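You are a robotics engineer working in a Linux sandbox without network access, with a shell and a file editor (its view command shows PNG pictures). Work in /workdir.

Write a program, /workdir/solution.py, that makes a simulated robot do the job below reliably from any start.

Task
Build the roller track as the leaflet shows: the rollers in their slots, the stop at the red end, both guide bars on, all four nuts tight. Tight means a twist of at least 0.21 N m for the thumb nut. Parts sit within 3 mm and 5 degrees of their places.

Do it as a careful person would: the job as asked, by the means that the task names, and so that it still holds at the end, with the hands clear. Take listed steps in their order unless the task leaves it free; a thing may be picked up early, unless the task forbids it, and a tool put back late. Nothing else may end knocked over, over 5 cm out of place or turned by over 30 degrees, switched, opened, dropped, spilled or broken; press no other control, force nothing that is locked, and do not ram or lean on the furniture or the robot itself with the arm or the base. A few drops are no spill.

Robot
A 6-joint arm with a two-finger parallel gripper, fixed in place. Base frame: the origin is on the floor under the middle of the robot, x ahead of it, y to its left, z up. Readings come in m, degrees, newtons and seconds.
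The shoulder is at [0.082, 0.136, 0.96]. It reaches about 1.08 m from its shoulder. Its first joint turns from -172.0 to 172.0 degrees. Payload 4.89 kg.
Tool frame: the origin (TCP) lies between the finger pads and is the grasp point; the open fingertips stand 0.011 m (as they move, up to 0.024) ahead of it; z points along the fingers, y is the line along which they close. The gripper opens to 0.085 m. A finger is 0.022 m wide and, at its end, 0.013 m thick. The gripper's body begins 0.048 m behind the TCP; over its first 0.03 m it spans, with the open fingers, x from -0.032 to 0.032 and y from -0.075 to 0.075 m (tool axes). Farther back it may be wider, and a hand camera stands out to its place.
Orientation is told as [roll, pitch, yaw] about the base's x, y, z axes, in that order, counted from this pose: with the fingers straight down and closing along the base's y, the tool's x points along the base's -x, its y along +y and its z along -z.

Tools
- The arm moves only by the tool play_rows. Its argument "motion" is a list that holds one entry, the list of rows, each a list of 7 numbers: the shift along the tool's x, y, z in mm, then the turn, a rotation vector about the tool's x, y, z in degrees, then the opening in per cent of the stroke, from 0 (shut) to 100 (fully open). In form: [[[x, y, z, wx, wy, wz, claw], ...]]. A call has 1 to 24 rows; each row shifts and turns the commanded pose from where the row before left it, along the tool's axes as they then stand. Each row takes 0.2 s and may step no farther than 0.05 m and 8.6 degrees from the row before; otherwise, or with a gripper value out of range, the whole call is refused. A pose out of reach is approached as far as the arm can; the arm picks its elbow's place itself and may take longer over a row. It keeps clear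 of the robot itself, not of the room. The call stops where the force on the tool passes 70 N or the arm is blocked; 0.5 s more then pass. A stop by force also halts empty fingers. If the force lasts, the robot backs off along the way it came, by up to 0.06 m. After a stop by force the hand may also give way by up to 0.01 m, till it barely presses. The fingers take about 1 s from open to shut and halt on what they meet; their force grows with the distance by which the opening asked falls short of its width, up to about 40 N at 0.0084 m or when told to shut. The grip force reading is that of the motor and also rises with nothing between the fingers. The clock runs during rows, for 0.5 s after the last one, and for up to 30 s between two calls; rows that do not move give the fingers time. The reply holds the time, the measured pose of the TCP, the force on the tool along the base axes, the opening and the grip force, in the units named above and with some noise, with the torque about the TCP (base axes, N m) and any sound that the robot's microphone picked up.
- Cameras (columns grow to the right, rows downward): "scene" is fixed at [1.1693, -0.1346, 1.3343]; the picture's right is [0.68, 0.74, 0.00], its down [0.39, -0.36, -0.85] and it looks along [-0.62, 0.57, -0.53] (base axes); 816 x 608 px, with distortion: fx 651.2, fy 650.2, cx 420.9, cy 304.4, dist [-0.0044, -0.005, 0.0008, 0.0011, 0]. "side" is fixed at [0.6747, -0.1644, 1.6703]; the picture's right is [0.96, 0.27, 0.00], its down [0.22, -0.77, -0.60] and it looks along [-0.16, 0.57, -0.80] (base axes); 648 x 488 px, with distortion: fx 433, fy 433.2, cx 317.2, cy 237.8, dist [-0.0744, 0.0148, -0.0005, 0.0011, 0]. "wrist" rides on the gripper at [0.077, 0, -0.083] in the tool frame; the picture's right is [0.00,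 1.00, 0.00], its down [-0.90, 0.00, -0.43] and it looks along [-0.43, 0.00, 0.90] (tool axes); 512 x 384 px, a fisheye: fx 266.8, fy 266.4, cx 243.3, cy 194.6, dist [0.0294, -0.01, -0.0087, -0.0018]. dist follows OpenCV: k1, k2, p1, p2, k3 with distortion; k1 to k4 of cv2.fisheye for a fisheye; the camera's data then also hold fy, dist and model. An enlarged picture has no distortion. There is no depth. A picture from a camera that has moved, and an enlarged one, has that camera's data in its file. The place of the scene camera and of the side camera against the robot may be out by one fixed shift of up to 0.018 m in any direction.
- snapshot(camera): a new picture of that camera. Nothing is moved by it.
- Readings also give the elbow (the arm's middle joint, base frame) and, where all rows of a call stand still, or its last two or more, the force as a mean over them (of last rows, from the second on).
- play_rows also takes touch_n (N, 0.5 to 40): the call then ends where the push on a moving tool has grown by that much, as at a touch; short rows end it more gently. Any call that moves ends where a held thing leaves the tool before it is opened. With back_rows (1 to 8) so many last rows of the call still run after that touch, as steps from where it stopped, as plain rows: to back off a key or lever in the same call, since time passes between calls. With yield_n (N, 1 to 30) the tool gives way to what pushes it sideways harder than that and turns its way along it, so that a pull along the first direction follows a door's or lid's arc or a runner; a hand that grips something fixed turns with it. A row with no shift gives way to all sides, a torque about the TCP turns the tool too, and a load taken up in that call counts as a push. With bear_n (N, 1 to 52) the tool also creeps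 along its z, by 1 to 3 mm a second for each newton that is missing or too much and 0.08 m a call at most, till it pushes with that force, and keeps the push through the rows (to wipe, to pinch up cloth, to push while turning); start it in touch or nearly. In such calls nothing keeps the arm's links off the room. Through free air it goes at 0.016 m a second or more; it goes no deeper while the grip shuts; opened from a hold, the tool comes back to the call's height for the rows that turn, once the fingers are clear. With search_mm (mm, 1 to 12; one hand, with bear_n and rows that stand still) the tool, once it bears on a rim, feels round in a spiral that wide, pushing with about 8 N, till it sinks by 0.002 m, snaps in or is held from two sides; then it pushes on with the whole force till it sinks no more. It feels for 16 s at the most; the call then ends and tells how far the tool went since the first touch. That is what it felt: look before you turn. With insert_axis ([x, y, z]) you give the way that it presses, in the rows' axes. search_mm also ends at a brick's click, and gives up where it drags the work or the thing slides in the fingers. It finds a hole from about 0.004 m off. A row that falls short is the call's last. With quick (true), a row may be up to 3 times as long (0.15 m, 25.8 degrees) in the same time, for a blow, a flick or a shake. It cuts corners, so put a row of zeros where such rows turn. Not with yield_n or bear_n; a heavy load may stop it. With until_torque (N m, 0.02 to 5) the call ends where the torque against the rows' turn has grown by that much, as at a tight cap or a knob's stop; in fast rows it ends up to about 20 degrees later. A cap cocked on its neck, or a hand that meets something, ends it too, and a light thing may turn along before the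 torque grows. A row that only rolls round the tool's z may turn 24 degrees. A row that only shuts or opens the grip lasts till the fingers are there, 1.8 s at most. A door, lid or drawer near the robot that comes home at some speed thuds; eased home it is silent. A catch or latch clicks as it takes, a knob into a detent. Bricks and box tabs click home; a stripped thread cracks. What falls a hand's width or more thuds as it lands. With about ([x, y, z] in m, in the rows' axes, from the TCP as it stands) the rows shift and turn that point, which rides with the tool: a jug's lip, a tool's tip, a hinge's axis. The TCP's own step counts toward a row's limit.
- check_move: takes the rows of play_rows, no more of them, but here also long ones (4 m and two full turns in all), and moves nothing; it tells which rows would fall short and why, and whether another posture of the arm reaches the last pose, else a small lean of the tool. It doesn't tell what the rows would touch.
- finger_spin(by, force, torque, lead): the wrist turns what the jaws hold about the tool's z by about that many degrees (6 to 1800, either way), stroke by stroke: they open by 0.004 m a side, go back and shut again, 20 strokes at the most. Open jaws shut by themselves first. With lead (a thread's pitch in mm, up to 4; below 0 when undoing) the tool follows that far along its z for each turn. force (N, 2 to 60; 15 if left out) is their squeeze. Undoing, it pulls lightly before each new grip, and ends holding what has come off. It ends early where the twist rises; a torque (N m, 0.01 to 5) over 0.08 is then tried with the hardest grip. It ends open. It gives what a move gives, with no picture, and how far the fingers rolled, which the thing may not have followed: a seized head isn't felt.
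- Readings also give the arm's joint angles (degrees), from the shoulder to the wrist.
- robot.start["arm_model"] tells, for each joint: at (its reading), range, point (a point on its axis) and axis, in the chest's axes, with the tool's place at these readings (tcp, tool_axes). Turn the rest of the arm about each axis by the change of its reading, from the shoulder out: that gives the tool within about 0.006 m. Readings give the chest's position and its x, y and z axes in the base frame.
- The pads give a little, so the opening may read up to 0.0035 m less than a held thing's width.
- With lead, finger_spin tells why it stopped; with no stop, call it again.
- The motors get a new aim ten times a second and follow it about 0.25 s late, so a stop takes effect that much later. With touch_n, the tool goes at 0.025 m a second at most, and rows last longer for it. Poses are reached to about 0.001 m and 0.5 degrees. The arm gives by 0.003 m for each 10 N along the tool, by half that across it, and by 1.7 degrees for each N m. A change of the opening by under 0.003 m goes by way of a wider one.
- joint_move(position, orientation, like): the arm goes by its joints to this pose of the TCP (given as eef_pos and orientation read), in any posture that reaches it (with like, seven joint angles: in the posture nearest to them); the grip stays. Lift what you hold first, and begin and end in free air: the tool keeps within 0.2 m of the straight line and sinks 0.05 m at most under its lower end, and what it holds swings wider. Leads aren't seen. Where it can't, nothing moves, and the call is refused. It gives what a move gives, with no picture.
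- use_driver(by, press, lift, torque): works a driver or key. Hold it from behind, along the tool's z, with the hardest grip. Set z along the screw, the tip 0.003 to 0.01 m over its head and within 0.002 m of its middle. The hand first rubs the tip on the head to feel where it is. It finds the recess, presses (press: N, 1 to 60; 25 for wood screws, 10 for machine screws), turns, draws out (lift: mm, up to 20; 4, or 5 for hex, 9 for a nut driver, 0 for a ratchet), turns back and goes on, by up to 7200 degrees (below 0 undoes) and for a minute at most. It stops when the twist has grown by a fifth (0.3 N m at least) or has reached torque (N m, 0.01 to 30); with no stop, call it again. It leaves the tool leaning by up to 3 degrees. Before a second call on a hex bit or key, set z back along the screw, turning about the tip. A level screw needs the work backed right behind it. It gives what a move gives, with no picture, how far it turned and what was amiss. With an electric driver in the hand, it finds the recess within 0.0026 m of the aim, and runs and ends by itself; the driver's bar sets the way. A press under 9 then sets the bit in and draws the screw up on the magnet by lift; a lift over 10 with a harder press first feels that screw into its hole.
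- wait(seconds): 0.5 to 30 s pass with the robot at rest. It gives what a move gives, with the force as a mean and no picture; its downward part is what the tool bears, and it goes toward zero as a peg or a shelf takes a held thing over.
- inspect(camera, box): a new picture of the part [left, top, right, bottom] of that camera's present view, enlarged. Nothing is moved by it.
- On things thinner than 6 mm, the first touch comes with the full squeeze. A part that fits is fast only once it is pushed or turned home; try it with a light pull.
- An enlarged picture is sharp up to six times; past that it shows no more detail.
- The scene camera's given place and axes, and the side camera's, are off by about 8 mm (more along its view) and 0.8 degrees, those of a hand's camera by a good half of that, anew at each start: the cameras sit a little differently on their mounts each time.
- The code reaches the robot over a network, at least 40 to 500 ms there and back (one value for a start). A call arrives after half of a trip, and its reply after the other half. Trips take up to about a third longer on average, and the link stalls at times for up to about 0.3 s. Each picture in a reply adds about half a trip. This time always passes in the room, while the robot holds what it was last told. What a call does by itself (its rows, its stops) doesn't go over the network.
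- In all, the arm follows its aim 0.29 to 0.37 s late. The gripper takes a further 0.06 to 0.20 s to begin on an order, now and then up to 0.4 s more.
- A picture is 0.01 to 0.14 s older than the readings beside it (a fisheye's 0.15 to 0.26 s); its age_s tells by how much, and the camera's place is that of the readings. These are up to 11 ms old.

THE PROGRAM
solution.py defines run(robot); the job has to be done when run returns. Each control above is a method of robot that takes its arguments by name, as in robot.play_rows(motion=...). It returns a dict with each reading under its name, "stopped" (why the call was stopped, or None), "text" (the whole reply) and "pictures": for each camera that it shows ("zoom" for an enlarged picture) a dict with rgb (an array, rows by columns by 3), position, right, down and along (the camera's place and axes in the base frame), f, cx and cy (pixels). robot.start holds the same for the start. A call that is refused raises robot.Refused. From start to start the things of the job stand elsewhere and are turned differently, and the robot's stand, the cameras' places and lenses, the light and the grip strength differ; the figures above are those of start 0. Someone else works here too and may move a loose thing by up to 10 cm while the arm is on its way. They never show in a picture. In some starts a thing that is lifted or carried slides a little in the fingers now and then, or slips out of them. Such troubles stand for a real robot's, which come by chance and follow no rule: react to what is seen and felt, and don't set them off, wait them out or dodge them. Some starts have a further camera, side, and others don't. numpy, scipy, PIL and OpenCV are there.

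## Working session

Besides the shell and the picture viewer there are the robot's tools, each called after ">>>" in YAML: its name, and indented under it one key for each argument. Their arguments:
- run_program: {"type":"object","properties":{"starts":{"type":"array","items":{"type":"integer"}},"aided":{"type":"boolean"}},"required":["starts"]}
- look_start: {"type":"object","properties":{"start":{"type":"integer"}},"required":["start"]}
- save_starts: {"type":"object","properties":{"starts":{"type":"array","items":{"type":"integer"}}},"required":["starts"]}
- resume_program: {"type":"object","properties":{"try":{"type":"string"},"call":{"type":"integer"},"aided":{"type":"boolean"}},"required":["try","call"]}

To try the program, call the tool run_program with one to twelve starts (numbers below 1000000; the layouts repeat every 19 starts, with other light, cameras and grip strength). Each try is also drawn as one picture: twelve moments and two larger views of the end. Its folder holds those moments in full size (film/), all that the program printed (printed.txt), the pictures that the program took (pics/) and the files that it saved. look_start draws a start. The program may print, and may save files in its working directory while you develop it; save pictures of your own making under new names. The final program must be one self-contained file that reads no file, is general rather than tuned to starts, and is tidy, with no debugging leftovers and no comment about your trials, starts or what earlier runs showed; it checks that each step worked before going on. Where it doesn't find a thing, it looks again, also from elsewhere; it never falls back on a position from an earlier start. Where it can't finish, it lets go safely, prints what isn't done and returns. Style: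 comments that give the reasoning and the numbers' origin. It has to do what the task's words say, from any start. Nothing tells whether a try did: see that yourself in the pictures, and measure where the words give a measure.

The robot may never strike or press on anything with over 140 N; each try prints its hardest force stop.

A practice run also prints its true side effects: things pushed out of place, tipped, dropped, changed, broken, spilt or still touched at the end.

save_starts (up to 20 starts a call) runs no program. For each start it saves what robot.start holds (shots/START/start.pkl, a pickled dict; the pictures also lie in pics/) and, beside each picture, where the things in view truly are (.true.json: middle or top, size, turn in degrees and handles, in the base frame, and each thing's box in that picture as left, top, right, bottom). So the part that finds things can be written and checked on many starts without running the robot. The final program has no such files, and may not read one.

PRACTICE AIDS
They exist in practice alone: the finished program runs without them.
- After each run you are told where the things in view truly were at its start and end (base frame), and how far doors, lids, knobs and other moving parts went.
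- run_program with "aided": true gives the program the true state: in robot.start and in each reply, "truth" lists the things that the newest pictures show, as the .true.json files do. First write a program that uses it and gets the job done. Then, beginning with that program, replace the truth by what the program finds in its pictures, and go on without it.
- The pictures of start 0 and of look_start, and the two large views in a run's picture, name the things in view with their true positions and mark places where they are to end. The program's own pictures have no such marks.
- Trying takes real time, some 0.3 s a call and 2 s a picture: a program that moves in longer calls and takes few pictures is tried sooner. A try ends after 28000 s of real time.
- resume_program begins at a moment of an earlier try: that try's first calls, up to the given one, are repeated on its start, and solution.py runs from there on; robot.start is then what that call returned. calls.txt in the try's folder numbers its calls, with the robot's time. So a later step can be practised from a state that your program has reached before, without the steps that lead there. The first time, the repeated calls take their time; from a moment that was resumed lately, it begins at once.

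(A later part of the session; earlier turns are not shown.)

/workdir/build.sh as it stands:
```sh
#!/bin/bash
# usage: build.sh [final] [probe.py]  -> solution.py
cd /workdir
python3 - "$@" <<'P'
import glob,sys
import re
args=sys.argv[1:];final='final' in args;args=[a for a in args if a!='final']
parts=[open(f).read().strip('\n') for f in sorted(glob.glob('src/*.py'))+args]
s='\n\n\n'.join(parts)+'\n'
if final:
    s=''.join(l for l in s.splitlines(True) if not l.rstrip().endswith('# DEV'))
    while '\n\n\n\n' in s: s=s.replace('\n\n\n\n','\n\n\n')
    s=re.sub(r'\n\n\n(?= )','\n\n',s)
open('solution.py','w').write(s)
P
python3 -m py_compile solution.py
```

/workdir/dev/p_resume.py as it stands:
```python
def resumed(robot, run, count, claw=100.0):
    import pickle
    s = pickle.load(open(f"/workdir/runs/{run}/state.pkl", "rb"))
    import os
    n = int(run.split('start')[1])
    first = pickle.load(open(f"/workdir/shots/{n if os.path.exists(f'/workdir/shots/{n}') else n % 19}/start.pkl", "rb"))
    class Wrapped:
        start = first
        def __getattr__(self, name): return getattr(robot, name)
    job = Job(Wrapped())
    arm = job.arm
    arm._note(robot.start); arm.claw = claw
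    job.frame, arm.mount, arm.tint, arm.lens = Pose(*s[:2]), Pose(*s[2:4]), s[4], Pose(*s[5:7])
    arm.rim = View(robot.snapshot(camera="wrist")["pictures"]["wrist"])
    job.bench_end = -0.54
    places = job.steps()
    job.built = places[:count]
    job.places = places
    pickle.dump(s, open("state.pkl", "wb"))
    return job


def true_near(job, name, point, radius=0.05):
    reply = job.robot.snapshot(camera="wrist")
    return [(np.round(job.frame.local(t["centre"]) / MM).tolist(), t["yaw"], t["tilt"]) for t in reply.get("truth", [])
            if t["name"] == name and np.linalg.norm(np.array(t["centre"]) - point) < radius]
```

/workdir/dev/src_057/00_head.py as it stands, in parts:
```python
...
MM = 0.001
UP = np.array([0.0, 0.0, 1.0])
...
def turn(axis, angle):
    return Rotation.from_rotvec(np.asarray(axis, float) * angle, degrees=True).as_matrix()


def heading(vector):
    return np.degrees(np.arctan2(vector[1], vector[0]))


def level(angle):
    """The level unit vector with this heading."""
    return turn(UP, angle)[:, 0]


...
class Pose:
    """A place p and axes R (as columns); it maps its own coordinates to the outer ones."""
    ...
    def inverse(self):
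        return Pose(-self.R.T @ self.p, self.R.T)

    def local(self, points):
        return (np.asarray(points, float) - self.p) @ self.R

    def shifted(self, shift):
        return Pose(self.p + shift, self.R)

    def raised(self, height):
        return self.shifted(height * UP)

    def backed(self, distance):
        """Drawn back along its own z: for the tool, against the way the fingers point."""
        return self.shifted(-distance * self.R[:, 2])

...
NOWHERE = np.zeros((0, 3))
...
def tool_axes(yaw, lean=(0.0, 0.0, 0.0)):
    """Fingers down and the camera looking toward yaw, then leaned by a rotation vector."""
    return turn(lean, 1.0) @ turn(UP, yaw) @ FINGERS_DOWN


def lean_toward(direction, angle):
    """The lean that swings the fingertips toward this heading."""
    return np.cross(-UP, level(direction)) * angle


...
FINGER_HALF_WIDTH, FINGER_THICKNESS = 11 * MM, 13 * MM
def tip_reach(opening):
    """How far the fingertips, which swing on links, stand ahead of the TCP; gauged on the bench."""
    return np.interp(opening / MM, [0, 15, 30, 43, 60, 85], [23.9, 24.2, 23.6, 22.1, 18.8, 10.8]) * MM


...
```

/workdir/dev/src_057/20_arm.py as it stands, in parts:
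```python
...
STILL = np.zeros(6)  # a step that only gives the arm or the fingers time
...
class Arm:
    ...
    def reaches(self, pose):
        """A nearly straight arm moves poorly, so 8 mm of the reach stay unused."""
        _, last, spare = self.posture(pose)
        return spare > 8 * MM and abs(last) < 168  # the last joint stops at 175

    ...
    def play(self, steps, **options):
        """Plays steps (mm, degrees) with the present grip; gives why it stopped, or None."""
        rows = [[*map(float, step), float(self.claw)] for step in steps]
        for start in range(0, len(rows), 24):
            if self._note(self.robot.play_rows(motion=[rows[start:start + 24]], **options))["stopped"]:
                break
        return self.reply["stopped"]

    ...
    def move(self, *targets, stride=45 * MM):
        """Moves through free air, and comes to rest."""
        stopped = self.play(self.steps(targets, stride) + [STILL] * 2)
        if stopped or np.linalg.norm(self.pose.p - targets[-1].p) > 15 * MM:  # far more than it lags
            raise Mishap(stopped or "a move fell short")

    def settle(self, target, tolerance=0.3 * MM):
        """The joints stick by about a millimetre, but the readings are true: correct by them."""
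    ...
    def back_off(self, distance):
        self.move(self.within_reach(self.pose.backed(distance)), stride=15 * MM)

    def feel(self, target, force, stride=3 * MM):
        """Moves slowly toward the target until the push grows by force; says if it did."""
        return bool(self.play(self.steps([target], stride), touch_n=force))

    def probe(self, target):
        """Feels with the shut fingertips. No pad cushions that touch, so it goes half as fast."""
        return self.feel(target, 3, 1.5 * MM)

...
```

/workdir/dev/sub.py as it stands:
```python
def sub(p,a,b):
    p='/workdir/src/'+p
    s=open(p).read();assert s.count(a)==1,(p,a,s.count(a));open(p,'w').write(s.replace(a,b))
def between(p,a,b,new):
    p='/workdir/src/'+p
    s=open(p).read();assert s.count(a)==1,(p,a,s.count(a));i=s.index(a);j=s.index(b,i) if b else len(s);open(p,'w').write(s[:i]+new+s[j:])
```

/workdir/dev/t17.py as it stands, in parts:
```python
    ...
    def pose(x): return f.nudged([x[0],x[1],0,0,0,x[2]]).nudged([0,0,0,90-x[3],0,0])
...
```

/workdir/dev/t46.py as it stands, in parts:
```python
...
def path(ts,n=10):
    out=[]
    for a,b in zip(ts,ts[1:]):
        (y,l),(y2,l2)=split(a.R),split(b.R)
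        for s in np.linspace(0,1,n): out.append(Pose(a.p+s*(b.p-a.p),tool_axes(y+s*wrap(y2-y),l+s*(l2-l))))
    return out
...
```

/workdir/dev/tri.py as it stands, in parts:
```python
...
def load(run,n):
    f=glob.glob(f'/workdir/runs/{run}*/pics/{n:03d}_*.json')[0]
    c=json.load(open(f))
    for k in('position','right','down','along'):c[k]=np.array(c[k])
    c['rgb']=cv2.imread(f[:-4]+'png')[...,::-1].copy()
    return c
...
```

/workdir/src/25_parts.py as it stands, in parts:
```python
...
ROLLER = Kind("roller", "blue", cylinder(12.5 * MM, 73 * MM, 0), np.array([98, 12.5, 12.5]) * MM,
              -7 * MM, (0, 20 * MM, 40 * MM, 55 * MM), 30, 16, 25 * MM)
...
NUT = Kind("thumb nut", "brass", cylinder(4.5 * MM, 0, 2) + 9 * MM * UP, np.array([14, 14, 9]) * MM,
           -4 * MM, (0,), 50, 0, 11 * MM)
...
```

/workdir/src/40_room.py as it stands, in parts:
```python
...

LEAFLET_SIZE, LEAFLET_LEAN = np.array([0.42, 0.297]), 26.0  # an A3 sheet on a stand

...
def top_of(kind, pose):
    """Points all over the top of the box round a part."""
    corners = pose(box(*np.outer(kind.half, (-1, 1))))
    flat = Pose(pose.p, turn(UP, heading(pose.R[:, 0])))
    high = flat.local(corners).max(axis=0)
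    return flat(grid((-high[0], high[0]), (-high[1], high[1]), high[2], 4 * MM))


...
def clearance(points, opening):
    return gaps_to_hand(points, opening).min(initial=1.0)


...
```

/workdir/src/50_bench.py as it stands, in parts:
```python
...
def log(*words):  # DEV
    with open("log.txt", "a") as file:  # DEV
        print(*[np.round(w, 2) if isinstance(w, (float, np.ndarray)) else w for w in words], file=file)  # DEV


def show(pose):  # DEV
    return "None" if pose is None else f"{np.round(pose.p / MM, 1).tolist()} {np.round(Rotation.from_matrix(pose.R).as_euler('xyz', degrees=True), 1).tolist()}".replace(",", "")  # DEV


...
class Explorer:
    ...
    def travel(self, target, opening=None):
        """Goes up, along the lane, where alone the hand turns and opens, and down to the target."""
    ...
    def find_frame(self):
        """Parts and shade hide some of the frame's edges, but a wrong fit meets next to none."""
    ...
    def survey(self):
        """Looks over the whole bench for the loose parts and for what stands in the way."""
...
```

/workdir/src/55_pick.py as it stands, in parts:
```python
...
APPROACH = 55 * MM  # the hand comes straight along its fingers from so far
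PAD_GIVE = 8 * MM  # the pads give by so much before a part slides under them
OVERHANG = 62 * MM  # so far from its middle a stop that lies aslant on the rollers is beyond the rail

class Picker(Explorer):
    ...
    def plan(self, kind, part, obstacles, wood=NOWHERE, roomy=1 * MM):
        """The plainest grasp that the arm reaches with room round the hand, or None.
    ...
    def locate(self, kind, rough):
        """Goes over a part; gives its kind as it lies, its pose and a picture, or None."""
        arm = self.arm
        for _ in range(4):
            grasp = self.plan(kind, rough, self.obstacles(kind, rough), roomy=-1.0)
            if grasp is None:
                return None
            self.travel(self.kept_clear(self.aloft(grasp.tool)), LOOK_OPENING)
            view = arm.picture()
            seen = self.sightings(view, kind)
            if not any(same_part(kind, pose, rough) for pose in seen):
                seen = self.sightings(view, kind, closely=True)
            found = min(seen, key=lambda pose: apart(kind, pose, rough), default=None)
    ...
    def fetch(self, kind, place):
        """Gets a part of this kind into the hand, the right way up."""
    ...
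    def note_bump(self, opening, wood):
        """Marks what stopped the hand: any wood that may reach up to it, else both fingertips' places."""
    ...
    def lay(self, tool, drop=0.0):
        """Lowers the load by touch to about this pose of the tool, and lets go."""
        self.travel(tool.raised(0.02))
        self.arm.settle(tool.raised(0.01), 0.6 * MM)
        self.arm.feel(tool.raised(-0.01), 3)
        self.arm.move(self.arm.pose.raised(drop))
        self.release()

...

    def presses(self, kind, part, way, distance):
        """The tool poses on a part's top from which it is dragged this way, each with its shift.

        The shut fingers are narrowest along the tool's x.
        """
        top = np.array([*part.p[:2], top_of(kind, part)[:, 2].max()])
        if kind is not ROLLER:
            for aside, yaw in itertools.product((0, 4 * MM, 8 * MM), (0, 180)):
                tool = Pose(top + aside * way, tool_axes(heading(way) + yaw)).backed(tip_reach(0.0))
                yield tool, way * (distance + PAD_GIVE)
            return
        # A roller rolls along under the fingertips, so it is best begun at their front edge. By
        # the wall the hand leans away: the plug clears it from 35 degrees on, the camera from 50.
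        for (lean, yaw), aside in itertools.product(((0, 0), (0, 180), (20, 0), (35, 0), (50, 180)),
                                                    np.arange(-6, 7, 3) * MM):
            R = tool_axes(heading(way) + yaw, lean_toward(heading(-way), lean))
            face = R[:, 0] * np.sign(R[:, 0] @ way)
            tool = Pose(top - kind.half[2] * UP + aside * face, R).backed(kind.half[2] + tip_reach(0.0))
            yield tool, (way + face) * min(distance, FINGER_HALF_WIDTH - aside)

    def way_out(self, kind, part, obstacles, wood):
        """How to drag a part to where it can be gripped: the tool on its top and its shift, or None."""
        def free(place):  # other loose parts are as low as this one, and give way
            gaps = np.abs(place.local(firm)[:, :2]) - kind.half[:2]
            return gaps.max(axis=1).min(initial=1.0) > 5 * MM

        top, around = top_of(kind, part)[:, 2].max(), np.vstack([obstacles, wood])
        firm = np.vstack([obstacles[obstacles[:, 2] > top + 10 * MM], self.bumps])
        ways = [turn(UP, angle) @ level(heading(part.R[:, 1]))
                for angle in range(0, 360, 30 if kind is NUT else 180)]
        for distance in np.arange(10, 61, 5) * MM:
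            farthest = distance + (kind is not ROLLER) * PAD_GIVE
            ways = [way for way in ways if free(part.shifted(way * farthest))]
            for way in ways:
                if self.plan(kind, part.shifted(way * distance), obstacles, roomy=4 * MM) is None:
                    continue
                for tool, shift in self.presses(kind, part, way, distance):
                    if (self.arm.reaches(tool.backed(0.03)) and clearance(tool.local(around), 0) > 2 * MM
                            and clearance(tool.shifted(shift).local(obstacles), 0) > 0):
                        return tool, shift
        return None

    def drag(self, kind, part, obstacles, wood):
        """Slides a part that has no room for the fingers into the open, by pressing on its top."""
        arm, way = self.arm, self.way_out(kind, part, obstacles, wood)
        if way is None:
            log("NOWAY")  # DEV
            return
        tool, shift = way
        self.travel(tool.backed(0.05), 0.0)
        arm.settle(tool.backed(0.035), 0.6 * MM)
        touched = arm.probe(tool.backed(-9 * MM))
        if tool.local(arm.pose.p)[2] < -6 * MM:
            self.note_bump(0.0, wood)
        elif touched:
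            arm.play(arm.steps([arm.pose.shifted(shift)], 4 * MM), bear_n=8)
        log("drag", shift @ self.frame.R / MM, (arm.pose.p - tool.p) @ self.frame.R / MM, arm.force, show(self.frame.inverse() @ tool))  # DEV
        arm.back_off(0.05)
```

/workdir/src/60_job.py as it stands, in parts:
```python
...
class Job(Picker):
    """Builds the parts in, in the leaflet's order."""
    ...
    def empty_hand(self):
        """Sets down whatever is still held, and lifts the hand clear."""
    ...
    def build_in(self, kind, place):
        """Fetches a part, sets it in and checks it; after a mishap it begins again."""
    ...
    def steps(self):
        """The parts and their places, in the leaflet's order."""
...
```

```bash
cd /workdir; python3 - <<'P'
import sys;sys.path.insert(0,'dev')
from sub import *
sub('55_pick.py','''                    if (self.arm.reaches(tool.backed(0.03)) and clearance(tool.local(around), 0) > 2 * MM
                            and clearance(tool.shifted(shift).local(obstacles), 0) > 0):
''','''                    if (self.arm.reaches(tool.backed(0.03)) and clearance(tool.local(around), 0) > 2 * MM
                            and clearance(tool.shifted(shift).local(higher), 0) > 0):
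''')
sub('55_pick.py','''        firm = np.vstack([obstacles[obstacles[:, 2] > top + 10 * MM], self.bumps])
''','''        firm = np.vstack([obstacles[obstacles[:, 2] > top + 10 * MM], self.bumps])
        higher = around[around[:, 2] > top + 3 * MM]
''')
sub('55_pick.py','''        arm, way = self.arm, self.way_out(kind, part, obstacles, wood)
''','''        arm = self.arm
        way = self.way_out(kind, part, obstacles, wood) or self.way_out(kind, part, obstacles, NOWHERE)
''')
P
cat > dev/p_wall.py <<'P'
def truth_of(job, name):
    reply = job.robot.snapshot(camera="wrist")
    return [(np.round(job.frame.local(t["centre"]) / MM).tolist(), t["yaw"]) for t in reply.get("truth", []) if t["name"] == name]


def run(robot):
    job = Job(robot)
    arm = job.arm
    job.find_frame()
    job.survey()
    kind, place = job.steps()[0]
    rough = min(job.loose[kind], key=lambda pose: job.frame.local(pose.p)[0])
    _, part, view = job.locate(kind, rough)
    way = -part.R[:, 1] * np.sign(part.R[:, 1] @ job.frame.R[:, 0])
    # practice only: roll it to the wall from its top
    for lean in (20, 35, 35):
        obstacles = job.obstacles(kind, part, view)
        R = tool_axes(heading(-way), lean_toward(heading(way), lean))
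        tool = Pose(part.p - 0.026 * way + 0.006 * UP, R).backed(tip_reach(0))
        break
    job.travel(tool.backed(0.06), 0.0)
    arm.feel(tool, 3)
    room = job.frame.local(part.p)[0] - job.bench_end
    arm.move(arm.pose.shifted(0.012 * way), stride=0.004)
    arm.play(arm.steps([arm.pose.shifted(0.016 * way)], 0.017) + [STILL] * 8)
    arm.back_off(0.08)
    log("WALL", room, min(truth_of(job, "track roller")))
    job.survey()
    job.loose[kind] = [min(job.loose[kind], key=lambda pose: job.frame.local(pose.p)[0])]
    try:
        job.build_in(kind, place)
    except Failure as e:
        log("FAILED", e)
P
./build.sh dev/p_wall.py; grep -hE "^locate roller" runs/046_start{114,117}/log.txt runs/037_start{111}/log.txt 2>/dev/null | awk '{print $10,$11,$12,$15}' | sort -n | head; grep -hE "^locate roller" runs/0{37,46,50}*/log.txt | awk '{gsub(/\[/,"",$10); if($10<-440)print FILENAME,$10,$11,$12,$15}' | sort -k2n | head -20
```

```text
[-203.8 -14.6 29.3] 81.9]
[-287.2 5.9 24.8] 76.8]
[-288.4 -14.8 25.8] 89.8]
[-341.7 18.8 25.5] 76.7]
[-344.1 -14.9 27.1] 89.8]
[-396.0 31.7 25.7] 76.7]
[-400.4 -14.4 25.6] 89.8]
[-484.1 60.5 17.5] 102.2]
[-499.0 60.2 12.5] 101.3]
[251.5 -19.4 25.0] 91.2]
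- -433.4 1.8 25.5] 84.7]
- -433.2 1.0 25.8] 84.7]
- -432.5 -58.7 16.4] 53.9]
- -428.8 49.0 26.0] 90.1]
- -428.7 8.1 26.3] 87.3]
- -428.7 9.7 24.9] 82.9]
- -428.6 9.1 26.2] 83.0]
- -428.5 49.1 25.8] 90.0]
- -428.0 8.0 24.5] 87.2]
- -427.8 7.3 25.7] 87.3]
- -413.2 -31.9 26.2] 100.5]
- -413.0 -32.2 26.1] 100.5]
- -410.5 17.2 25.6] 75.7]
- -410.3 16.7 25.5] 75.7]
- -409.4 1.5 25.9] 75.4]
- -408.5 1.5 26.2] 75.4]
- -400.4 -14.4 25.6] 89.8]
- -396.0 31.7 25.7] 76.7]
- -393.6 -0.8 26.2] 101.6]
- -393.5 -0.8 26.5] 101.7]
```

>>> run_program:
  starts: [3,16,17]
  aided: true

```text
start 3: the program ran to its end; ended at 330 s after 145 calls; force stops 0; side effects: none; picture: runs/059_start3/film.png
truly, at the start (base frame, m): track roller middle [0.18, 0.873, 0.752], turned -34.0 degrees; track roller middle [0.197, 0.75, 0.766], turned -45.0 degrees; track roller middle [0.237, 0.711, 0.766], turned -45.0 degrees; track roller middle [0.276, 0.671, 0.766], turned -45.0 degrees; track roller middle [0.693, 0.255, 0.766], turned -37.0 degrees; track roller middle [0.738, 0.222, 0.766], turned -37.0 degrees; track roller middle [0.783, 0.188, 0.766], turned -37.0 degrees; track roller middle [0.827, 0.154, 0.766], turned -37.0 degrees; end stop middle [0.417, 0.849, 0.761], turned 29.0 degrees; guide bar middle [0.655, 0.644, 0.748], turned -41.0 degrees; guide bar middle [0.61, 0.56, 0.748], turned -45.0 degrees; thumb nut middle [0.778, 0.385, 0.749], turned -137.0 degrees; thumb nut middle [0.861, 0.328, 0.749], turned -127.0 degrees; thumb nut middle [0.705, 0.377, 0.749], turned -58.0 degrees; thumb nut middle [0.834, 0.447, 0.749], turned -6.0 degrees; roller holder middle [0.76, 0.205, 0.755], turned -37.0 degrees
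truly, at the end (base frame, m): track roller middle [0.144, 0.886, 0.752], turned 144.0 degrees; track roller middle [0.195, 0.753, 0.766], turned -44.0 degrees; track roller middle [0.235, 0.714, 0.766], turned -44.0 degrees; track roller middle [0.459, 0.508, 0.776], turned -45.0 degrees; track roller middle [0.693, 0.255, 0.766], turned -37.0 degrees; track roller middle [0.738, 0.222, 0.766], turned -37.0 degrees; track roller middle [0.783, 0.188, 0.766], turned -37.0 degrees; track roller middle [0.827, 0.154, 0.766], turned -37.0 degrees; end stop middle [0.417, 0.849, 0.761], turned 29.0 degrees; guide bar middle [0.655, 0.644, 0.748], turned -41.0 degrees; guide bar middle [0.61, 0.56, 0.748], turned -45.0 degrees; thumb nut middle [0.778, 0.385, 0.749], turned -137.0 degrees; thumb nut middle [0.861, 0.328, 0.749], turned -127.0 degrees; thumb nut middle [0.705, 0.377, 0.749], turned -58.0 degrees; thumb nut middle [0.834, 0.447, 0.749], turned -6.0 degrees; roller holder middle [0.215, 0.733, 0.755], turned -44.0 degrees
Beginning again with the roller: stopped in row 1: the held thing left the tool; the commanded pose is now the measured one

start 16: the program ran to its end; ended at 223 s after 107 calls; force stops 0; side effects: none; picture: runs/059_start16/film.png
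truly, at the start (base frame, m): track roller middle [0.088, 0.668, 0.752], turned 142.0 degrees; track roller middle [0.167, 0.592, 0.766], turned -43.0 degrees; track roller middle [0.207, 0.554, 0.766], turned -43.0 degrees; track roller middle [0.248, 0.515, 0.766], turned -43.0 degrees; track roller middle [0.575, 0.148, 0.766], turned -43.0 degrees; track roller middle [0.616, 0.109, 0.766], turned -43.0 degrees; track roller middle [0.657, 0.071, 0.766], turned -43.0 degrees; track roller middle [0.697, 0.032, 0.766], turned -43.0 degrees; end stop middle [0.338, 0.749, 0.761], turned 107.0 degrees; guide bar middle [0.541, 0.486, 0.748], turned -44.0 degrees; guide bar middle [0.507, 0.412, 0.748], turned -45.0 degrees; thumb nut middle [0.701, 0.289, 0.749], turned -127.0 degrees; thumb nut middle [0.794, 0.177, 0.749], turned -24.0 degrees; thumb nut middle [0.777, 0.242, 0.749], turned 102.0 degrees; thumb nut middle [0.783, 0.359, 0.749], turned 162.0 degrees; roller holder middle [0.187, 0.573, 0.755], turned -43.0 degrees
truly, at the end (base frame, m): track roller middle [0.388, 0.367, 0.776], turned 135.0 degrees; track roller middle [0.167, 0.592, 0.766], turned -43.0 degrees; track roller middle [0.207, 0.554, 0.766], turned -43.0 degrees; track roller middle [0.248, 0.515, 0.766], turned -43.0 degrees; track roller middle [0.575, 0.148, 0.766], turned -43.0 degrees; track roller middle [0.616, 0.109, 0.766], turned -43.0 degrees; track roller middle [0.657, 0.071, 0.766], turned -43.0 degrees; track roller middle [0.697, 0.032, 0.766], turned -43.0 degrees; end stop middle [0.338, 0.749, 0.761], turned 107.0 degrees; guide bar middle [0.541, 0.486, 0.748], turned -44.0 degrees; guide bar middle [0.507, 0.412, 0.748], turned -45.0 degrees; thumb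 nut middle [0.701, 0.289, 0.749], turned -127.0 degrees; thumb nut middle [0.794, 0.177, 0.749], turned -24.0 degrees; thumb nut middle [0.777, 0.242, 0.749], turned 102.0 degrees; thumb nut middle [0.783, 0.359, 0.749], turned 162.0 degrees; roller holder middle [0.187, 0.573, 0.755], turned -43.0 degrees

start 17: the program ran to its end; ended at 697 s after 208 calls; force stops 0; side effects: none; picture: runs/059_start17/film.png
truly, at the start (base frame, m): track roller middle [0.021, 0.757, 0.752], turned -46.0 degrees; track roller middle [0.09, 0.667, 0.766], turned -45.0 degrees; track roller middle [0.129, 0.627, 0.766], turned -45.0 degrees; track roller middle [0.188, 0.552, 0.752], turned 130.0 degrees; track roller middle [0.508, 0.204, 0.766], turned -38.0 degrees; track roller middle [0.552, 0.17, 0.766], turned -38.0 degrees; track roller middle [0.596, 0.135, 0.766], turned -38.0 degrees; track roller middle [0.711, 0.14, 0.752], turned 139.0 degrees; end stop middle [0.23, 0.826, 0.761], turned 83.0 degrees; guide bar middle [0.554, 0.579, 0.748], turned -44.0 degrees; guide bar middle [0.445, 0.565, 0.748], turned -39.0 degrees; thumb nut middle [0.691, 0.353, 0.749], turned 112.0 degrees; thumb nut middle [0.704, 0.296, 0.749], turned 128.0 degrees; thumb nut middle [0.78, 0.475, 0.749], turned -35.0 degrees; thumb nut middle [0.825, 0.378, 0.749], turned 176.0 degrees; roller holder middle [0.11, 0.647, 0.755], turned -45.0 degrees
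truly, at the end (base frame, m): track roller middle [-0.012, 0.798, 0.753], turned -50.0 degrees; track roller middle [0.09, 0.667, 0.766], turned -45.0 degrees; track roller middle [0.129, 0.627, 0.766], turned -45.0 degrees; track roller middle [0.317, 0.438, 0.776], turned 135.0 degrees; track roller middle [0.508, 0.204, 0.766], turned -38.0 degrees; track roller middle [0.552, 0.17, 0.766], turned -38.0 degrees; track roller middle [0.596, 0.135, 0.766], turned -38.0 degrees; track roller middle [0.711, 0.14, 0.752], turned 139.0 degrees; end stop middle [0.23, 0.826, 0.761], turned 83.0 degrees; guide bar middle [0.554, 0.579, 0.748], turned -44.0 degrees; guide bar middle [0.445, 0.565, 0.748], turned -39.0 degrees; thumb nut middle [0.691, 0.353, 0.749], turned 112.0 degrees; thumb nut middle [0.704, 0.296, 0.749], turned 128.0 degrees; thumb nut middle [0.78, 0.475, 0.749], turned -35.0 degrees; thumb nut middle [0.825, 0.378, 0.749], turned 176.0 degrees; roller holder middle [0.11, 0.647, 0.755], turned -45.0 degrees
```

```bash
cd /workdir; for s in 3 16 17; do echo == $s; sed -n '/^WALL/,$p' runs/059_start$s/log.txt | grep -vE "^  trial|^take|^lifted|^in hand|^seat|^sits" | cut -c1-170 | head -24; done
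```

```text
== 3
WALL 0.04 ([-502.0, 59.0, 12.0], -35.0)
survey [8, 1, 2, 4] end -0.54 [106.1 363.7 133.5] [64.0 0.0 -7.1]
locate roller True [-499.3 61.1 20.0] [0.0 0.0 100.7] [-500.6 58.6 12.5] [0.0 0.0 100.5]
near [-501.1 58.9 12.3] [0.0 0.0 100.5] grasp [-55.0 -4.0 18.8] [168.0 0.0 -180.0] 37.0
MISHAP stopped in row 1: the held thing left the tool; th [-474.3 6.7 88.3] [168.1 -0.4 -79.5] 0.3 220.4
survey [8, 1, 2, 4] end -0.54 [106.4 363.6 133.5] [64.0 0.0 -7.2]
locate roller True [-292.2 -7.6 20.0] [0.0 0.0 90.4] [-292.2 -13.7 26.3] [0.0 0.3 90.8]
near [-292.4 -13.6 26.3] [0.0 0.3 90.7] grasp [0.0 0.0 15.8] [180.0 0.0 180.0] 37.0
BUILT roller 328.6
== 16
WALL 0.07 ([-495.0, 87.0, 13.0], 142.0)
survey [8, 1, 2, 4] end -0.54 [-53.8 298.3 133.5] [64.0 0.0 2.3]
locate roller True [-493.7 88.1 20.0] [0.0 0.0 97.0] [-495.1 86.1 12.5] [0.0 0.0 96.9]
near [-495.6 86.8 12.4] [0.0 0.2 97.1] grasp [-40.0 -4.0 18.8] [168.0 0.0 -180.0] 37.0
search [0.03 0.43 0.69] [2.6 2.4 1.4] None
BUILT roller 222.5
== 17
WALL 0.06 ([-499.0, 15.0, 12.0], -46.0)
survey [8, 2, 2, 6] end -0.54 [-30.5 388.2 133.5] [64.0 0.0 1.6]
locate roller True [-497.4 16.7 20.0] [0.0 0.0 88.9] [-499.7 15.4 12.5] [0.0 0.0 88.9]
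drag [18.19 -0.35 -5.74] [ 10.47   0.13 -15.06] [-0.8  1.   0.5] [-483.7 15.1 45.8] [180.0 -35.0 178.9]
locate roller True [-507.5 15.3 20.0] [0.0 0.0 -95.5] [-508.9 16.7 12.5] [0.0 0.0 -95.4]
drag [27.17 -2.56 -8.6 ] [ 15.59  -1.89 -19.96] [-2.7  2.8  6.8] [-493.0 15.2 45.8] [-180.0 -35.0 174.6]
locate roller True [-516.0 16.8 20.0] [0.0 0.0 -95.3] [-517.5 18.3 12.5] [0.0 0.0 -95.4]
drag [ 9.06 -0.85 -2.87] [ 5.   -0.88 -7.38] [0.3 0.4 0. ] [-491.8 15.9 38.9] [180.0 -35.0 174.6]
locate roller True [-529.9 21.1 20.0] [0.0 0.0 84.6] [-531.9 20.3 12.5] [0.0 0.0 84.6]
NOWAY
locate roller True [-530.2 21.3 20.0] [0.0 0.0 84.5] [-532.3 20.3 12.5] [0.0 0.0 84.5]
NOWAY
locate roller True [-529.8 21.5 20.0] [0.0 0.0 84.7] [-532.0 20.3 12.5] [0.0 0.0 84.6]
NOWAY
locate roller True [-530.3 20.9 20.0] [0.0 0.0 84.8] [-532.2 20.1 12.5] [0.0 0.0 84.6]
NOWAY
locate roller True [-530.0 21.2 20.0] [0.0 0.0 84.7] [-532.1 20.3 12.5] [0.0 0.0 84.5]
NOWAY
locate roller True [-530.3 21.2 20.0] [0.0 0.0 84.7] [-532.3 20.1 12.5] [0.0 0.0 84.5]
NOWAY
locate roller True [-530.1 21.3 20.0] [0.0 0.0 84.8] [-532.2 20.2 12.5] [0.0 0.0 84.4]
NOWAY
locate roller True [-530.0 21.2 20.0] [0.0 0.0 84.8] [-532.0 20.3 12.5] [0.0 0.0 84.6]
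NOWAY
```

```bash
cd /workdir
python3 - <<'P'
import sys;sys.path.insert(0,'dev')
from sub import *
between('55_pick.py','    def presses(self',None,'''    def way_out(self, kind, part, obstacles, wood):
        """How to drag a part to where it can be gripped: the tool on its top and its shift, or None."""
        def room(place):  # other loose parts are as low as this one, and give way
            return np.max(np.abs(place.local(firm)[:, :2]) - kind.half[:2], axis=1).min(initial=1.0)

        top, around = top_of(kind, part)[:, 2].max(), np.vstack([obstacles, wood])
        firm = np.vstack([obstacles[obstacles[:, 2] > top + 10 * MM], self.bumps])
        higher, enough = around[around[:, 2] > top + 3 * MM], min(0.0, room(part)) + 5 * MM
        ways = [turn(UP, angle) @ level(heading(part.R[:, 1]))
                for angle in range(0, 360, 30 if kind is NUT else 180)]
        for distance in np.arange(10, 71, 5) * MM:
            farthest = distance + (kind is not ROLLER) * PAD_GIVE
            ways = [way for way in ways if room(part.shifted(way * farthest)) > enough]
            for way in ways:
                if self.plan(kind, part.shifted(way * distance), obstacles, roomy=4 * MM) is None:
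                    continue
                for tool, shift in drags(kind, part, way, distance):
                    if (self.arm.reaches(tool.backed(0.03)) and clearance(tool.local(around), 0) > 2 * MM
                            and clearance(tool.shifted(shift).local(higher), 0) > 0):
                        return tool, shift
        return None

    def drag(self, kind, part, obstacles, wood):
        """Slides a part that has no room for the fingers into the open, by pressing on its top."""
        arm = self.arm
        way = self.way_out(kind, part, obstacles, wood) or self.way_out(kind, part, obstacles, NOWHERE)
        if way is None:
            log("NOWAY")  # DEV
            return
        tool, shift = way
        raking = tool.R[2, 2] > -0.99
        self.travel(tool.backed(0.05), 0.0)
        arm.settle(tool.backed(0.035), 0.6 * MM)
        touched = arm.probe(tool.backed(0.0 if raking else -9 * MM))
        log("  at", tool.local(arm.pose.p) / MM, touched)  # DEV
        if tool.local(arm.pose.p)[2] < -6 * MM:
            self.note_bump(0.0, wood)
        elif raking:
            arm.feel(tool.shifted(shift), 12)
        elif touched:
            arm.play(arm.steps([arm.pose.shifted(shift)], 4 * MM), bear_n=8)
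        log("drag", shift @ self.frame.R / MM, (arm.pose.p - tool.p) @ self.frame.R / MM, arm.force, show(self.frame.inverse() @ tool))  # DEV
        arm.back_off(0.05)
''')
sub('55_pick.py','''PAD_GIVE = 8 * MM  # the pads give by so much before a part slides under them
''','')
s=open('src/40_room.py').read()
s=s.replace('''LEAFLET_SIZE, LEAFLET_LEAN =''','''PAD_GIVE = 8 * MM  # the pads give by so much before a part slides under them
LEAFLET_SIZE, LEAFLET_LEAN =''',1)
s=s.rstrip('\n')+'''


def drags(kind, part, way, distance):
    """The poses of the shut fingers on a part from which it is drawn this way, each with its shift.

    The shut fingers are narrowest along the tool's x.
    """
    top = np.array([*part.p[:2], top_of(kind, part)[:, 2].max()])
    # A roller goes half as far as the fingertips, until it comes out from under them.
    for aside, yaw in itertools.product((-6, -3, 0, 3, 6) if kind is ROLLER else (0, 4, 8), (0, 180)):
        tool = Pose(top + aside * MM * way, tool_axes(heading(way) + yaw)).backed(tip_reach(0.0))
        rolled = 2 * min(distance, FINGER_HALF_WIDTH - aside * MM)
        yield tool, way * (rolled if kind is ROLLER else distance + PAD_GIVE)
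    # By the wall the hand must lean away: 35 degrees take the plug off it, 50 the camera. Then the
    # fingertips' lower edge rakes a roller, from as far behind its top as there is room.
    for behind, along, (lean, yaw) in itertools.product(np.arange(12, -3, -2) * MM if kind is ROLLER else (),
                                                        (0, -0.06, 0.06), ((35, 0), (50, 180))):
        R = tool_axes(heading(way) + yaw, lean_toward(heading(-way), lean))
        height = np.sqrt(kind.half[2] ** 2 - behind ** 2) - 1.5 * MM  # the arm gives by as much
        edge = part([along, 0, 0]) - behind * way + height * UP
        tool = Pose(edge + FINGER_HALF_WIDTH * R[:, 0] * np.sign(R[2, 0]), R).backed(tip_reach(0.0))
        yield tool, way * (distance + 3 * MM)
'''
open('src/40_room.py','w').write(s)
P
cat > dev/p_wall.py <<'P'
def truth_of(job, name):
    reply = job.robot.snapshot(camera="wrist")
    return [(np.round(job.frame.local(t["centre"]) / MM).tolist(), t["yaw"]) for t in reply.get("truth", []) if t["name"] == name]


class Probe(Job):
    def candidates(self, kind, place):
        for _ in range(2):
            self.survey()
            yield min(self.loose[kind], key=lambda pose: self.frame.local(pose.p)[0])


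def run(robot):
    job = Probe(robot)
    arm = job.arm
    job.find_frame()
    job.survey()
    steps = job.steps()
    for kind, place in steps[:3]:
        job.candidates = lambda kind, place: Job.candidates(job, kind, place)
        job.build_in(kind, place)
    del job.candidates
    kind, place = steps[3]
    for again in range(2):
        job.survey()
        rough = min(job.loose[kind], key=lambda pose: job.frame.local(pose.p)[0])
        _, part, view = job.locate(kind, rough)
        way = -part.R[:, 1] * np.sign(part.R[:, 1] @ job.frame.R[:, 0])
        R = tool_axes(heading(-way), lean_toward(heading(way), 35))
        tool = Pose(part.p - 0.024 * way + 0.001 * UP, R).backed(tip_reach(0)).raised(0.002)
        job.travel(tool.backed(0.06), 0.0)
        arm.feel(tool, 3)
        room = job.frame.local(part.p)[0] - job.bench_end
        arm.feel(arm.pose.shifted((room + 0.004 + 0.004 * again) * way), 2 + again, 1.5 * MM)
        arm.back_off(0.08)
        log("WALL", room, min(truth_of(job, "track roller")))
        try:
            if again:
                job.build_in(kind, place)
            else:
                job.fetch(kind, place)
                log("GOT")
                job.lay(job.load.origin @ job.load.held.inverse())
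        except (Failure, Mishap) as e:
            log("FAILED", e)
            job.empty_hand()
P
./build.sh dev/p_wall.py
```

```text
(no output)
```

>>> run_program:
  starts: [3,16,17]
  aided: true

```text
start 3: the program ran to its end; ended at 618 s after 276 calls; force stops 0; side effects: none; picture: runs/060_start3/film.png
truly, at the start (base frame, m): track roller middle [0.18, 0.873, 0.752], turned -34.0 degrees; track roller middle [0.197, 0.75, 0.766], turned -45.0 degrees; track roller middle [0.237, 0.711, 0.766], turned -45.0 degrees; track roller middle [0.276, 0.671, 0.766], turned -45.0 degrees; track roller middle [0.693, 0.255, 0.766], turned -37.0 degrees; track roller middle [0.738, 0.222, 0.766], turned -37.0 degrees; track roller middle [0.783, 0.188, 0.766], turned -37.0 degrees; track roller middle [0.827, 0.154, 0.766], turned -37.0 degrees; end stop middle [0.417, 0.849, 0.761], turned 29.0 degrees; guide bar middle [0.655, 0.644, 0.748], turned -41.0 degrees; guide bar middle [0.61, 0.56, 0.748], turned -45.0 degrees; thumb nut middle [0.778, 0.385, 0.749], turned -137.0 degrees; thumb nut middle [0.861, 0.328, 0.749], turned -127.0 degrees; thumb nut middle [0.705, 0.377, 0.749], turned -58.0 degrees; thumb nut middle [0.834, 0.447, 0.749], turned -6.0 degrees; roller holder middle [0.76, 0.205, 0.755], turned -37.0 degrees
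truly, at the end (base frame, m): track roller middle [0.365, 0.605, 0.776], turned -45.0 degrees; track roller middle [0.395, 0.572, 0.776], turned -45.0 degrees; track roller middle [0.428, 0.54, 0.776], turned -45.0 degrees; track roller middle [0.46, 0.509, 0.776], turned -45.0 degrees; track roller middle [0.693, 0.255, 0.766], turned -37.0 degrees; track roller middle [0.738, 0.222, 0.766], turned -37.0 degrees; track roller middle [0.783, 0.188, 0.766], turned -37.0 degrees; track roller middle [0.827, 0.154, 0.766], turned -37.0 degrees; end stop middle [0.417, 0.849, 0.761], turned 29.0 degrees; guide bar middle [0.655, 0.644, 0.748], turned -41.0 degrees; guide bar middle [0.61, 0.56, 0.748], turned -45.0 degrees; thumb nut middle [0.778, 0.385, 0.749], turned -137.0 degrees; thumb nut middle [0.861, 0.328, 0.749], turned -127.0 degrees; thumb nut middle [0.705, 0.377, 0.749], turned -58.0 degrees; thumb nut middle [0.834, 0.447, 0.749], turned -6.0 degrees; roller holder middle [0.216, 0.734, 0.755], turned -44.0 degrees

start 16: the program ran to its end; ended at 572 s after 278 calls; force stops 0; side effects: none; picture: runs/060_start16/film.png
truly, at the start (base frame, m): track roller middle [0.088, 0.668, 0.752], turned 142.0 degrees; track roller middle [0.167, 0.592, 0.766], turned -43.0 degrees; track roller middle [0.207, 0.554, 0.766], turned -43.0 degrees; track roller middle [0.248, 0.515, 0.766], turned -43.0 degrees; track roller middle [0.575, 0.148, 0.766], turned -43.0 degrees; track roller middle [0.616, 0.109, 0.766], turned -43.0 degrees; track roller middle [0.657, 0.071, 0.766], turned -43.0 degrees; track roller middle [0.697, 0.032, 0.766], turned -43.0 degrees; end stop middle [0.338, 0.749, 0.761], turned 107.0 degrees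; guide bar middle [0.541, 0.486, 0.748], turned -44.0 degrees; guide bar middle [0.507, 0.412, 0.748], turned -45.0 degrees; thumb nut middle [0.701, 0.289, 0.749], turned -127.0 degrees; thumb nut middle [0.794, 0.177, 0.749], turned -24.0 degrees; thumb nut middle [0.777, 0.242, 0.749], turned 102.0 degrees; thumb nut middle [0.783, 0.359, 0.749], turned 162.0 degrees; roller holder middle [0.187, 0.573, 0.755], turned -43.0 degrees
truly, at the end (base frame, m): track roller middle [0.293, 0.463, 0.776], turned 135.0 degrees; track roller middle [0.324, 0.43, 0.776], turned -45.0 degrees; track roller middle [0.356, 0.398, 0.776], turned -45.0 degrees; track roller middle [0.389, 0.368, 0.776], turned -45.0 degrees; track roller middle [0.575, 0.148, 0.766], turned -43.0 degrees; track roller middle [0.616, 0.109, 0.766], turned -43.0 degrees; track roller middle [0.657, 0.071, 0.766], turned -43.0 degrees; track roller middle [0.697, 0.032, 0.766], turned -43.0 degrees; end stop middle [0.338, 0.749, 0.761], turned 107.0 degrees; guide bar middle [0.541, 0.486, 0.748], turned -44.0 degrees; guide bar middle [0.507, 0.412, 0.748], turned -45.0 degrees; thumb nut middle [0.701, 0.289, 0.749], turned -127.0 degrees; thumb nut middle [0.794, 0.177, 0.749], turned -24.0 degrees; thumb nut middle [0.777, 0.242, 0.749], turned 102.0 degrees; thumb nut middle [0.783, 0.359, 0.749], turned 162.0 degrees; roller holder middle [0.187, 0.573, 0.755], turned -43.0 degrees

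start 17: the program ran to its end; ended at 632 s after 314 calls; force stops 0; side effects: none; picture: runs/060_start17/film.png
truly, at the start (base frame, m): track roller middle [0.021, 0.757, 0.752], turned -46.0 degrees; track roller middle [0.09, 0.667, 0.766], turned -45.0 degrees; track roller middle [0.129, 0.627, 0.766], turned -45.0 degrees; track roller middle [0.188, 0.552, 0.752], turned 130.0 degrees; track roller middle [0.508, 0.204, 0.766], turned -38.0 degrees; track roller middle [0.552, 0.17, 0.766], turned -38.0 degrees; track roller middle [0.596, 0.135, 0.766], turned -38.0 degrees; track roller middle [0.711, 0.14, 0.752], turned 139.0 degrees; end stop middle [0.23, 0.826, 0.761], turned 83.0 degrees; guide bar middle [0.554, 0.579, 0.748], turned -44.0 degrees; guide bar middle [0.445, 0.565, 0.748], turned -39.0 degrees; thumb nut middle [0.691, 0.353, 0.749], turned 112.0 degrees; thumb nut middle [0.704, 0.296, 0.749], turned 128.0 degrees; thumb nut middle [0.78, 0.475, 0.749], turned -35.0 degrees; thumb nut middle [0.825, 0.378, 0.749], turned 176.0 degrees; roller holder middle [0.11, 0.647, 0.755], turned -45.0 degrees
truly, at the end (base frame, m): track roller middle [0.222, 0.534, 0.776], turned -45.0 degrees; track roller middle [0.254, 0.503, 0.776], turned -45.0 degrees; track roller middle [0.286, 0.471, 0.776], turned -45.0 degrees; track roller middle [0.318, 0.439, 0.776], turned 135.0 degrees; track roller middle [0.508, 0.204, 0.766], turned -38.0 degrees; track roller middle [0.552, 0.17, 0.766], turned -38.0 degrees; track roller middle [0.596, 0.135, 0.766], turned -38.0 degrees; track roller middle [0.711, 0.14, 0.752], turned 139.0 degrees; end stop middle [0.23, 0.826, 0.761], turned 83.0 degrees; guide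 bar middle [0.554, 0.579, 0.748], turned -44.0 degrees; guide bar middle [0.445, 0.565, 0.748], turned -39.0 degrees; thumb nut middle [0.691, 0.353, 0.749], turned 112.0 degrees; thumb nut middle [0.704, 0.296, 0.749], turned 128.0 degrees; thumb nut middle [0.78, 0.475, 0.749], turned -35.0 degrees; thumb nut middle [0.825, 0.378, 0.749], turned 176.0 degrees; roller holder middle [0.11, 0.647, 0.755], turned -45.0 degrees
```

```bash
cd /workdir; for s in 3 16 17; do echo == $s; sed -n '/^WALL/,$p' runs/060_start$s/log.txt | grep -vE "^  trial|^take|^lifted|^in hand|^seat|^sits|^survey" | sed -E 's/^locate roller True \[[^]]*\] \[[^]]*\]/loc/' | cut -c1-130 | uniq | head -34; done
```

```text
== 3
WALL 0.04 ([-502.0, 59.0, 12.0], -35.0)
loc [-500.8 58.6 12.5] [0.0 0.0 100.4]
near [-501.3 58.9 12.1] [-0.0 -0.1 100.4] grasp [-55.0 -4.0 18.8] [168.0 0.0 -180.0] 37.0
FAILED stopped in row 1: the held thing left the tool; the commanded pose is now the measured one
loc [-499.6 59.8 12.5] [0.0 0.0 99.5]
WALL 0.04 ([-501.0, 60.0, 12.0], -36.0)
loc [-499.4 59.9 12.5] [0.0 0.0 99.2]
near [-499.8 60.2 12.3] [0.0 -0.1 99.2] grasp [-55.0 -4.0 18.8] [168.0 0.0 -180.0] 37.0
BUILT roller 616.6
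== 16
WALL 0.07 ([-482.0, -1.0, 12.0], 142.0)
loc [-481.2 -1.2 12.5] [0.0 0.0 96.8]
near [-481.7 -0.9 12.1] [-0.0 0.2 96.8] grasp [-40.0 -0.0 15.8] [180.0 0.0 180.0] 37.0
GOT
loc [-479.7 -3.6 12.5] [0.0 0.0 96.8]
WALL 0.06 ([-499.0, -5.0, 12.0], 142.0)
loc [-498.3 -6.1 12.5] [0.0 0.0 97.2]
near [-498.6 -5.7 12.3] [0.0 0.1 97.2] grasp [-40.0 -4.0 18.8] [168.0 0.0 -180.0] 37.0
BUILT roller 571.0
== 17
WALL 0.06 ([-510.0, 64.0, 12.0], 145.0)
loc [-510.2 62.9 12.5] [0.0 0.0 99.8]
  at [ -0.45  -0.45 -14.73] True
BUMP 4 [-510.4 124.2 48.1] [-179.7 49.8 10.0] 0.0
drag [12.81  2.21  0.  ] [10.75  2.31  9.81] [ 0.9 -0.1  0.2] [-521.2 121.9 38.3] [180.0 50.0 9.8]
loc [-510.3 63.0 12.5] [0.0 0.0 99.8]
  at [ 0.06  0.2  -2.05] False
drag [12.81  2.21  0.  ] [12.39  2.37 -0.89] [-0.8  0.   0.7] [-503.3 3.3 46.5] [-180.0 -35.0 -170.2]
loc [-502.9 64.6 12.5] [0.0 0.0 107.2]
near [-503.1 64.5 12.9] [-0.0 0.3 107.1] grasp [-56.6 -2.5 17.8] [172.0 5.0 180.0] 37.0
GOT
loc [-506.3 62.9 12.5] [0.0 0.0 107.1]
WALL 0.04 ([-516.0, 61.0, 12.0], -29.0)
loc [-515.8 60.1 12.5] [0.0 0.0 106.1]
  at [ 0.37  0.53 -1.26] False
drag [17.29  5.    0.  ] [17.79  5.01  1.85] [ 0.6 -0.2  3.2] [-500.4 2.1 47.9] [-180.0 -35.0 -163.9]
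loc [-506.3 62.2 12.5] [0.0 0.0 106.1]
near [-506.5 62.5 12.7] [-0.0 0.3 106.0] grasp [-55.0 -4.0 18.8] [168.0 0.0 -180.0] 37.0
search [0.48 0.02 1.34] [ 0.2  0.  -2. ] None
BUILT roller 631.7
```

```bash
cd /workdir; for s in 3 16 17; do t=$(grep "^BUILT" runs/060_start$s/log.txt | sed -n 3p | awk '{print $3}'); echo $s $t; awk -v t=$t '$2>=t-1 && $2<=t+0.5' runs/060_start$s/calls.txt; done
python3 - <<'P'
import sys;sys.path.insert(0,'dev')
from sub import *
sub('40_room.py','''    for behind, along, (lean, yaw) in itertools.product(np.arange(12, -3, -2) * MM if kind is ROLLER else (),
                                                        (0, -0.06, 0.06), ((35, 0), (50, 180))):
''','''    leans = ((35, 0), (50, 180)) if kind is ROLLER else ()
    for (lean, yaw), behind, along in itertools.product(leans, np.arange(12, -3, -2) * MM, (0, -0.06, 0.06)):
''')
P
cat > dev/p_wall2.py <<'P'
class Probe(Job):
    pass


def candidates(job, kind, place):
    for _ in range(2):
        job.survey()
        yield min(job.loose[kind], key=lambda pose: job.frame.local(pose.p)[0])


def run(robot):
    job = resumed(robot, RUN, 3, 36.0)
    arm = job.arm
    job.candidates = lambda kind, place: candidates(job, kind, place)
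    kind, place = job.places[3]
    for force in (5, 12):
        job.survey()
        rough = min(job.loose[kind], key=lambda pose: job.frame.local(pose.p)[0])
        _, part, view = job.locate(kind, rough)
        way = -part.R[:, 1] * np.sign(part.R[:, 1] @ job.frame.R[:, 0])
        R = tool_axes(heading(-way), lean_toward(heading(way), 35))
        tool = Pose(part.p - 0.024 * way + 0.001 * UP, R).backed(tip_reach(0)).raised(0.002)
        job.travel(tool.backed(0.06), 0.0)
        arm.feel(tool, 3)
        room = job.frame.local(part.p)[0] - job.bench_end
        arm.feel(arm.pose.shifted((room + 0.012) * way), force, 1.5 * MM)
        log("push", arm.reply["stopped"], arm.force, show(job.frame.inverse() @ arm.pose))
        arm.move(arm.pose.shifted(-0.01 * way), stride=0.003)
        arm.back_off(0.08)
        log("WALL", room, true_near(job, "track roller", part.p, 0.1))
        try:
            job.fetch(kind, place)
            log("GOT")
            job.lay(job.load.origin @ job.load.held.inverse())
        except (Failure, Mishap) as e:
            log("FAILED", e)
            job.empty_hand()


RUN = "060_start17"
P
./build.sh dev/p_resume.py dev/p_wall2.py
```

```text
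3 300.2
143 300.2 s play_rows
144 300.7 s inspect
16 263.5
139 263.5 s play_rows
140 263.8 s inspect
17 239.1
137 239.1 s play_rows
138 239.2 s inspect
```

>>> resume_program:
  try: "060_start17"
  call: 138
  aided: true

```text
start 17: the program ran to its end; ended at 1459 s after 317 calls; force stops 0; side effects: none; picture: runs/061_start17/film.png
truly, at the start (base frame, m): track roller middle [0.021, 0.757, 0.752], turned -46.0 degrees; track roller middle [0.09, 0.667, 0.766], turned -45.0 degrees; track roller middle [0.129, 0.627, 0.766], turned -45.0 degrees; track roller middle [0.188, 0.552, 0.752], turned 130.0 degrees; track roller middle [0.508, 0.204, 0.766], turned -38.0 degrees; track roller middle [0.552, 0.17, 0.766], turned -38.0 degrees; track roller middle [0.596, 0.135, 0.766], turned -38.0 degrees; track roller middle [0.711, 0.14, 0.752], turned 139.0 degrees; end stop middle [0.23, 0.826, 0.761], turned 83.0 degrees; guide bar middle [0.554, 0.579, 0.748], turned -44.0 degrees; guide bar middle [0.445, 0.565, 0.748], turned -39.0 degrees; thumb nut middle [0.691, 0.353, 0.749], turned 112.0 degrees; thumb nut middle [0.704, 0.296, 0.749], turned 128.0 degrees; thumb nut middle [0.78, 0.475, 0.749], turned -35.0 degrees; thumb nut middle [0.825, 0.378, 0.749], turned 176.0 degrees; roller holder middle [0.11, 0.647, 0.755], turned -45.0 degrees
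truly, at the end (base frame, m): track roller middle [0.046, 0.806, 0.752], turned 141.0 degrees; track roller middle [0.255, 0.503, 0.776], turned -45.0 degrees; track roller middle [0.286, 0.471, 0.776], turned -45.0 degrees; track roller middle [0.317, 0.438, 0.776], turned 135.0 degrees; track roller middle [0.508, 0.204, 0.766], turned -38.0 degrees; track roller middle [0.552, 0.17, 0.766], turned -38.0 degrees; track roller middle [0.596, 0.135, 0.766], turned -38.0 degrees; track roller middle [0.711, 0.14, 0.752], turned 139.0 degrees; end stop middle [0.23, 0.826, 0.761], turned 83.0 degrees; guide bar middle [0.554, 0.579, 0.748], turned -44.0 degrees; guide bar middle [0.445, 0.565, 0.748], turned -39.0 degrees; thumb nut middle [0.691, 0.353, 0.749], turned 112.0 degrees; thumb nut middle [0.704, 0.296, 0.749], turned 128.0 degrees; thumb nut middle [0.78, 0.475, 0.749], turned -35.0 degrees; thumb nut middle [0.825, 0.378, 0.749], turned 176.0 degrees; roller holder middle [0.11, 0.647, 0.755], turned -45.0 degrees
```

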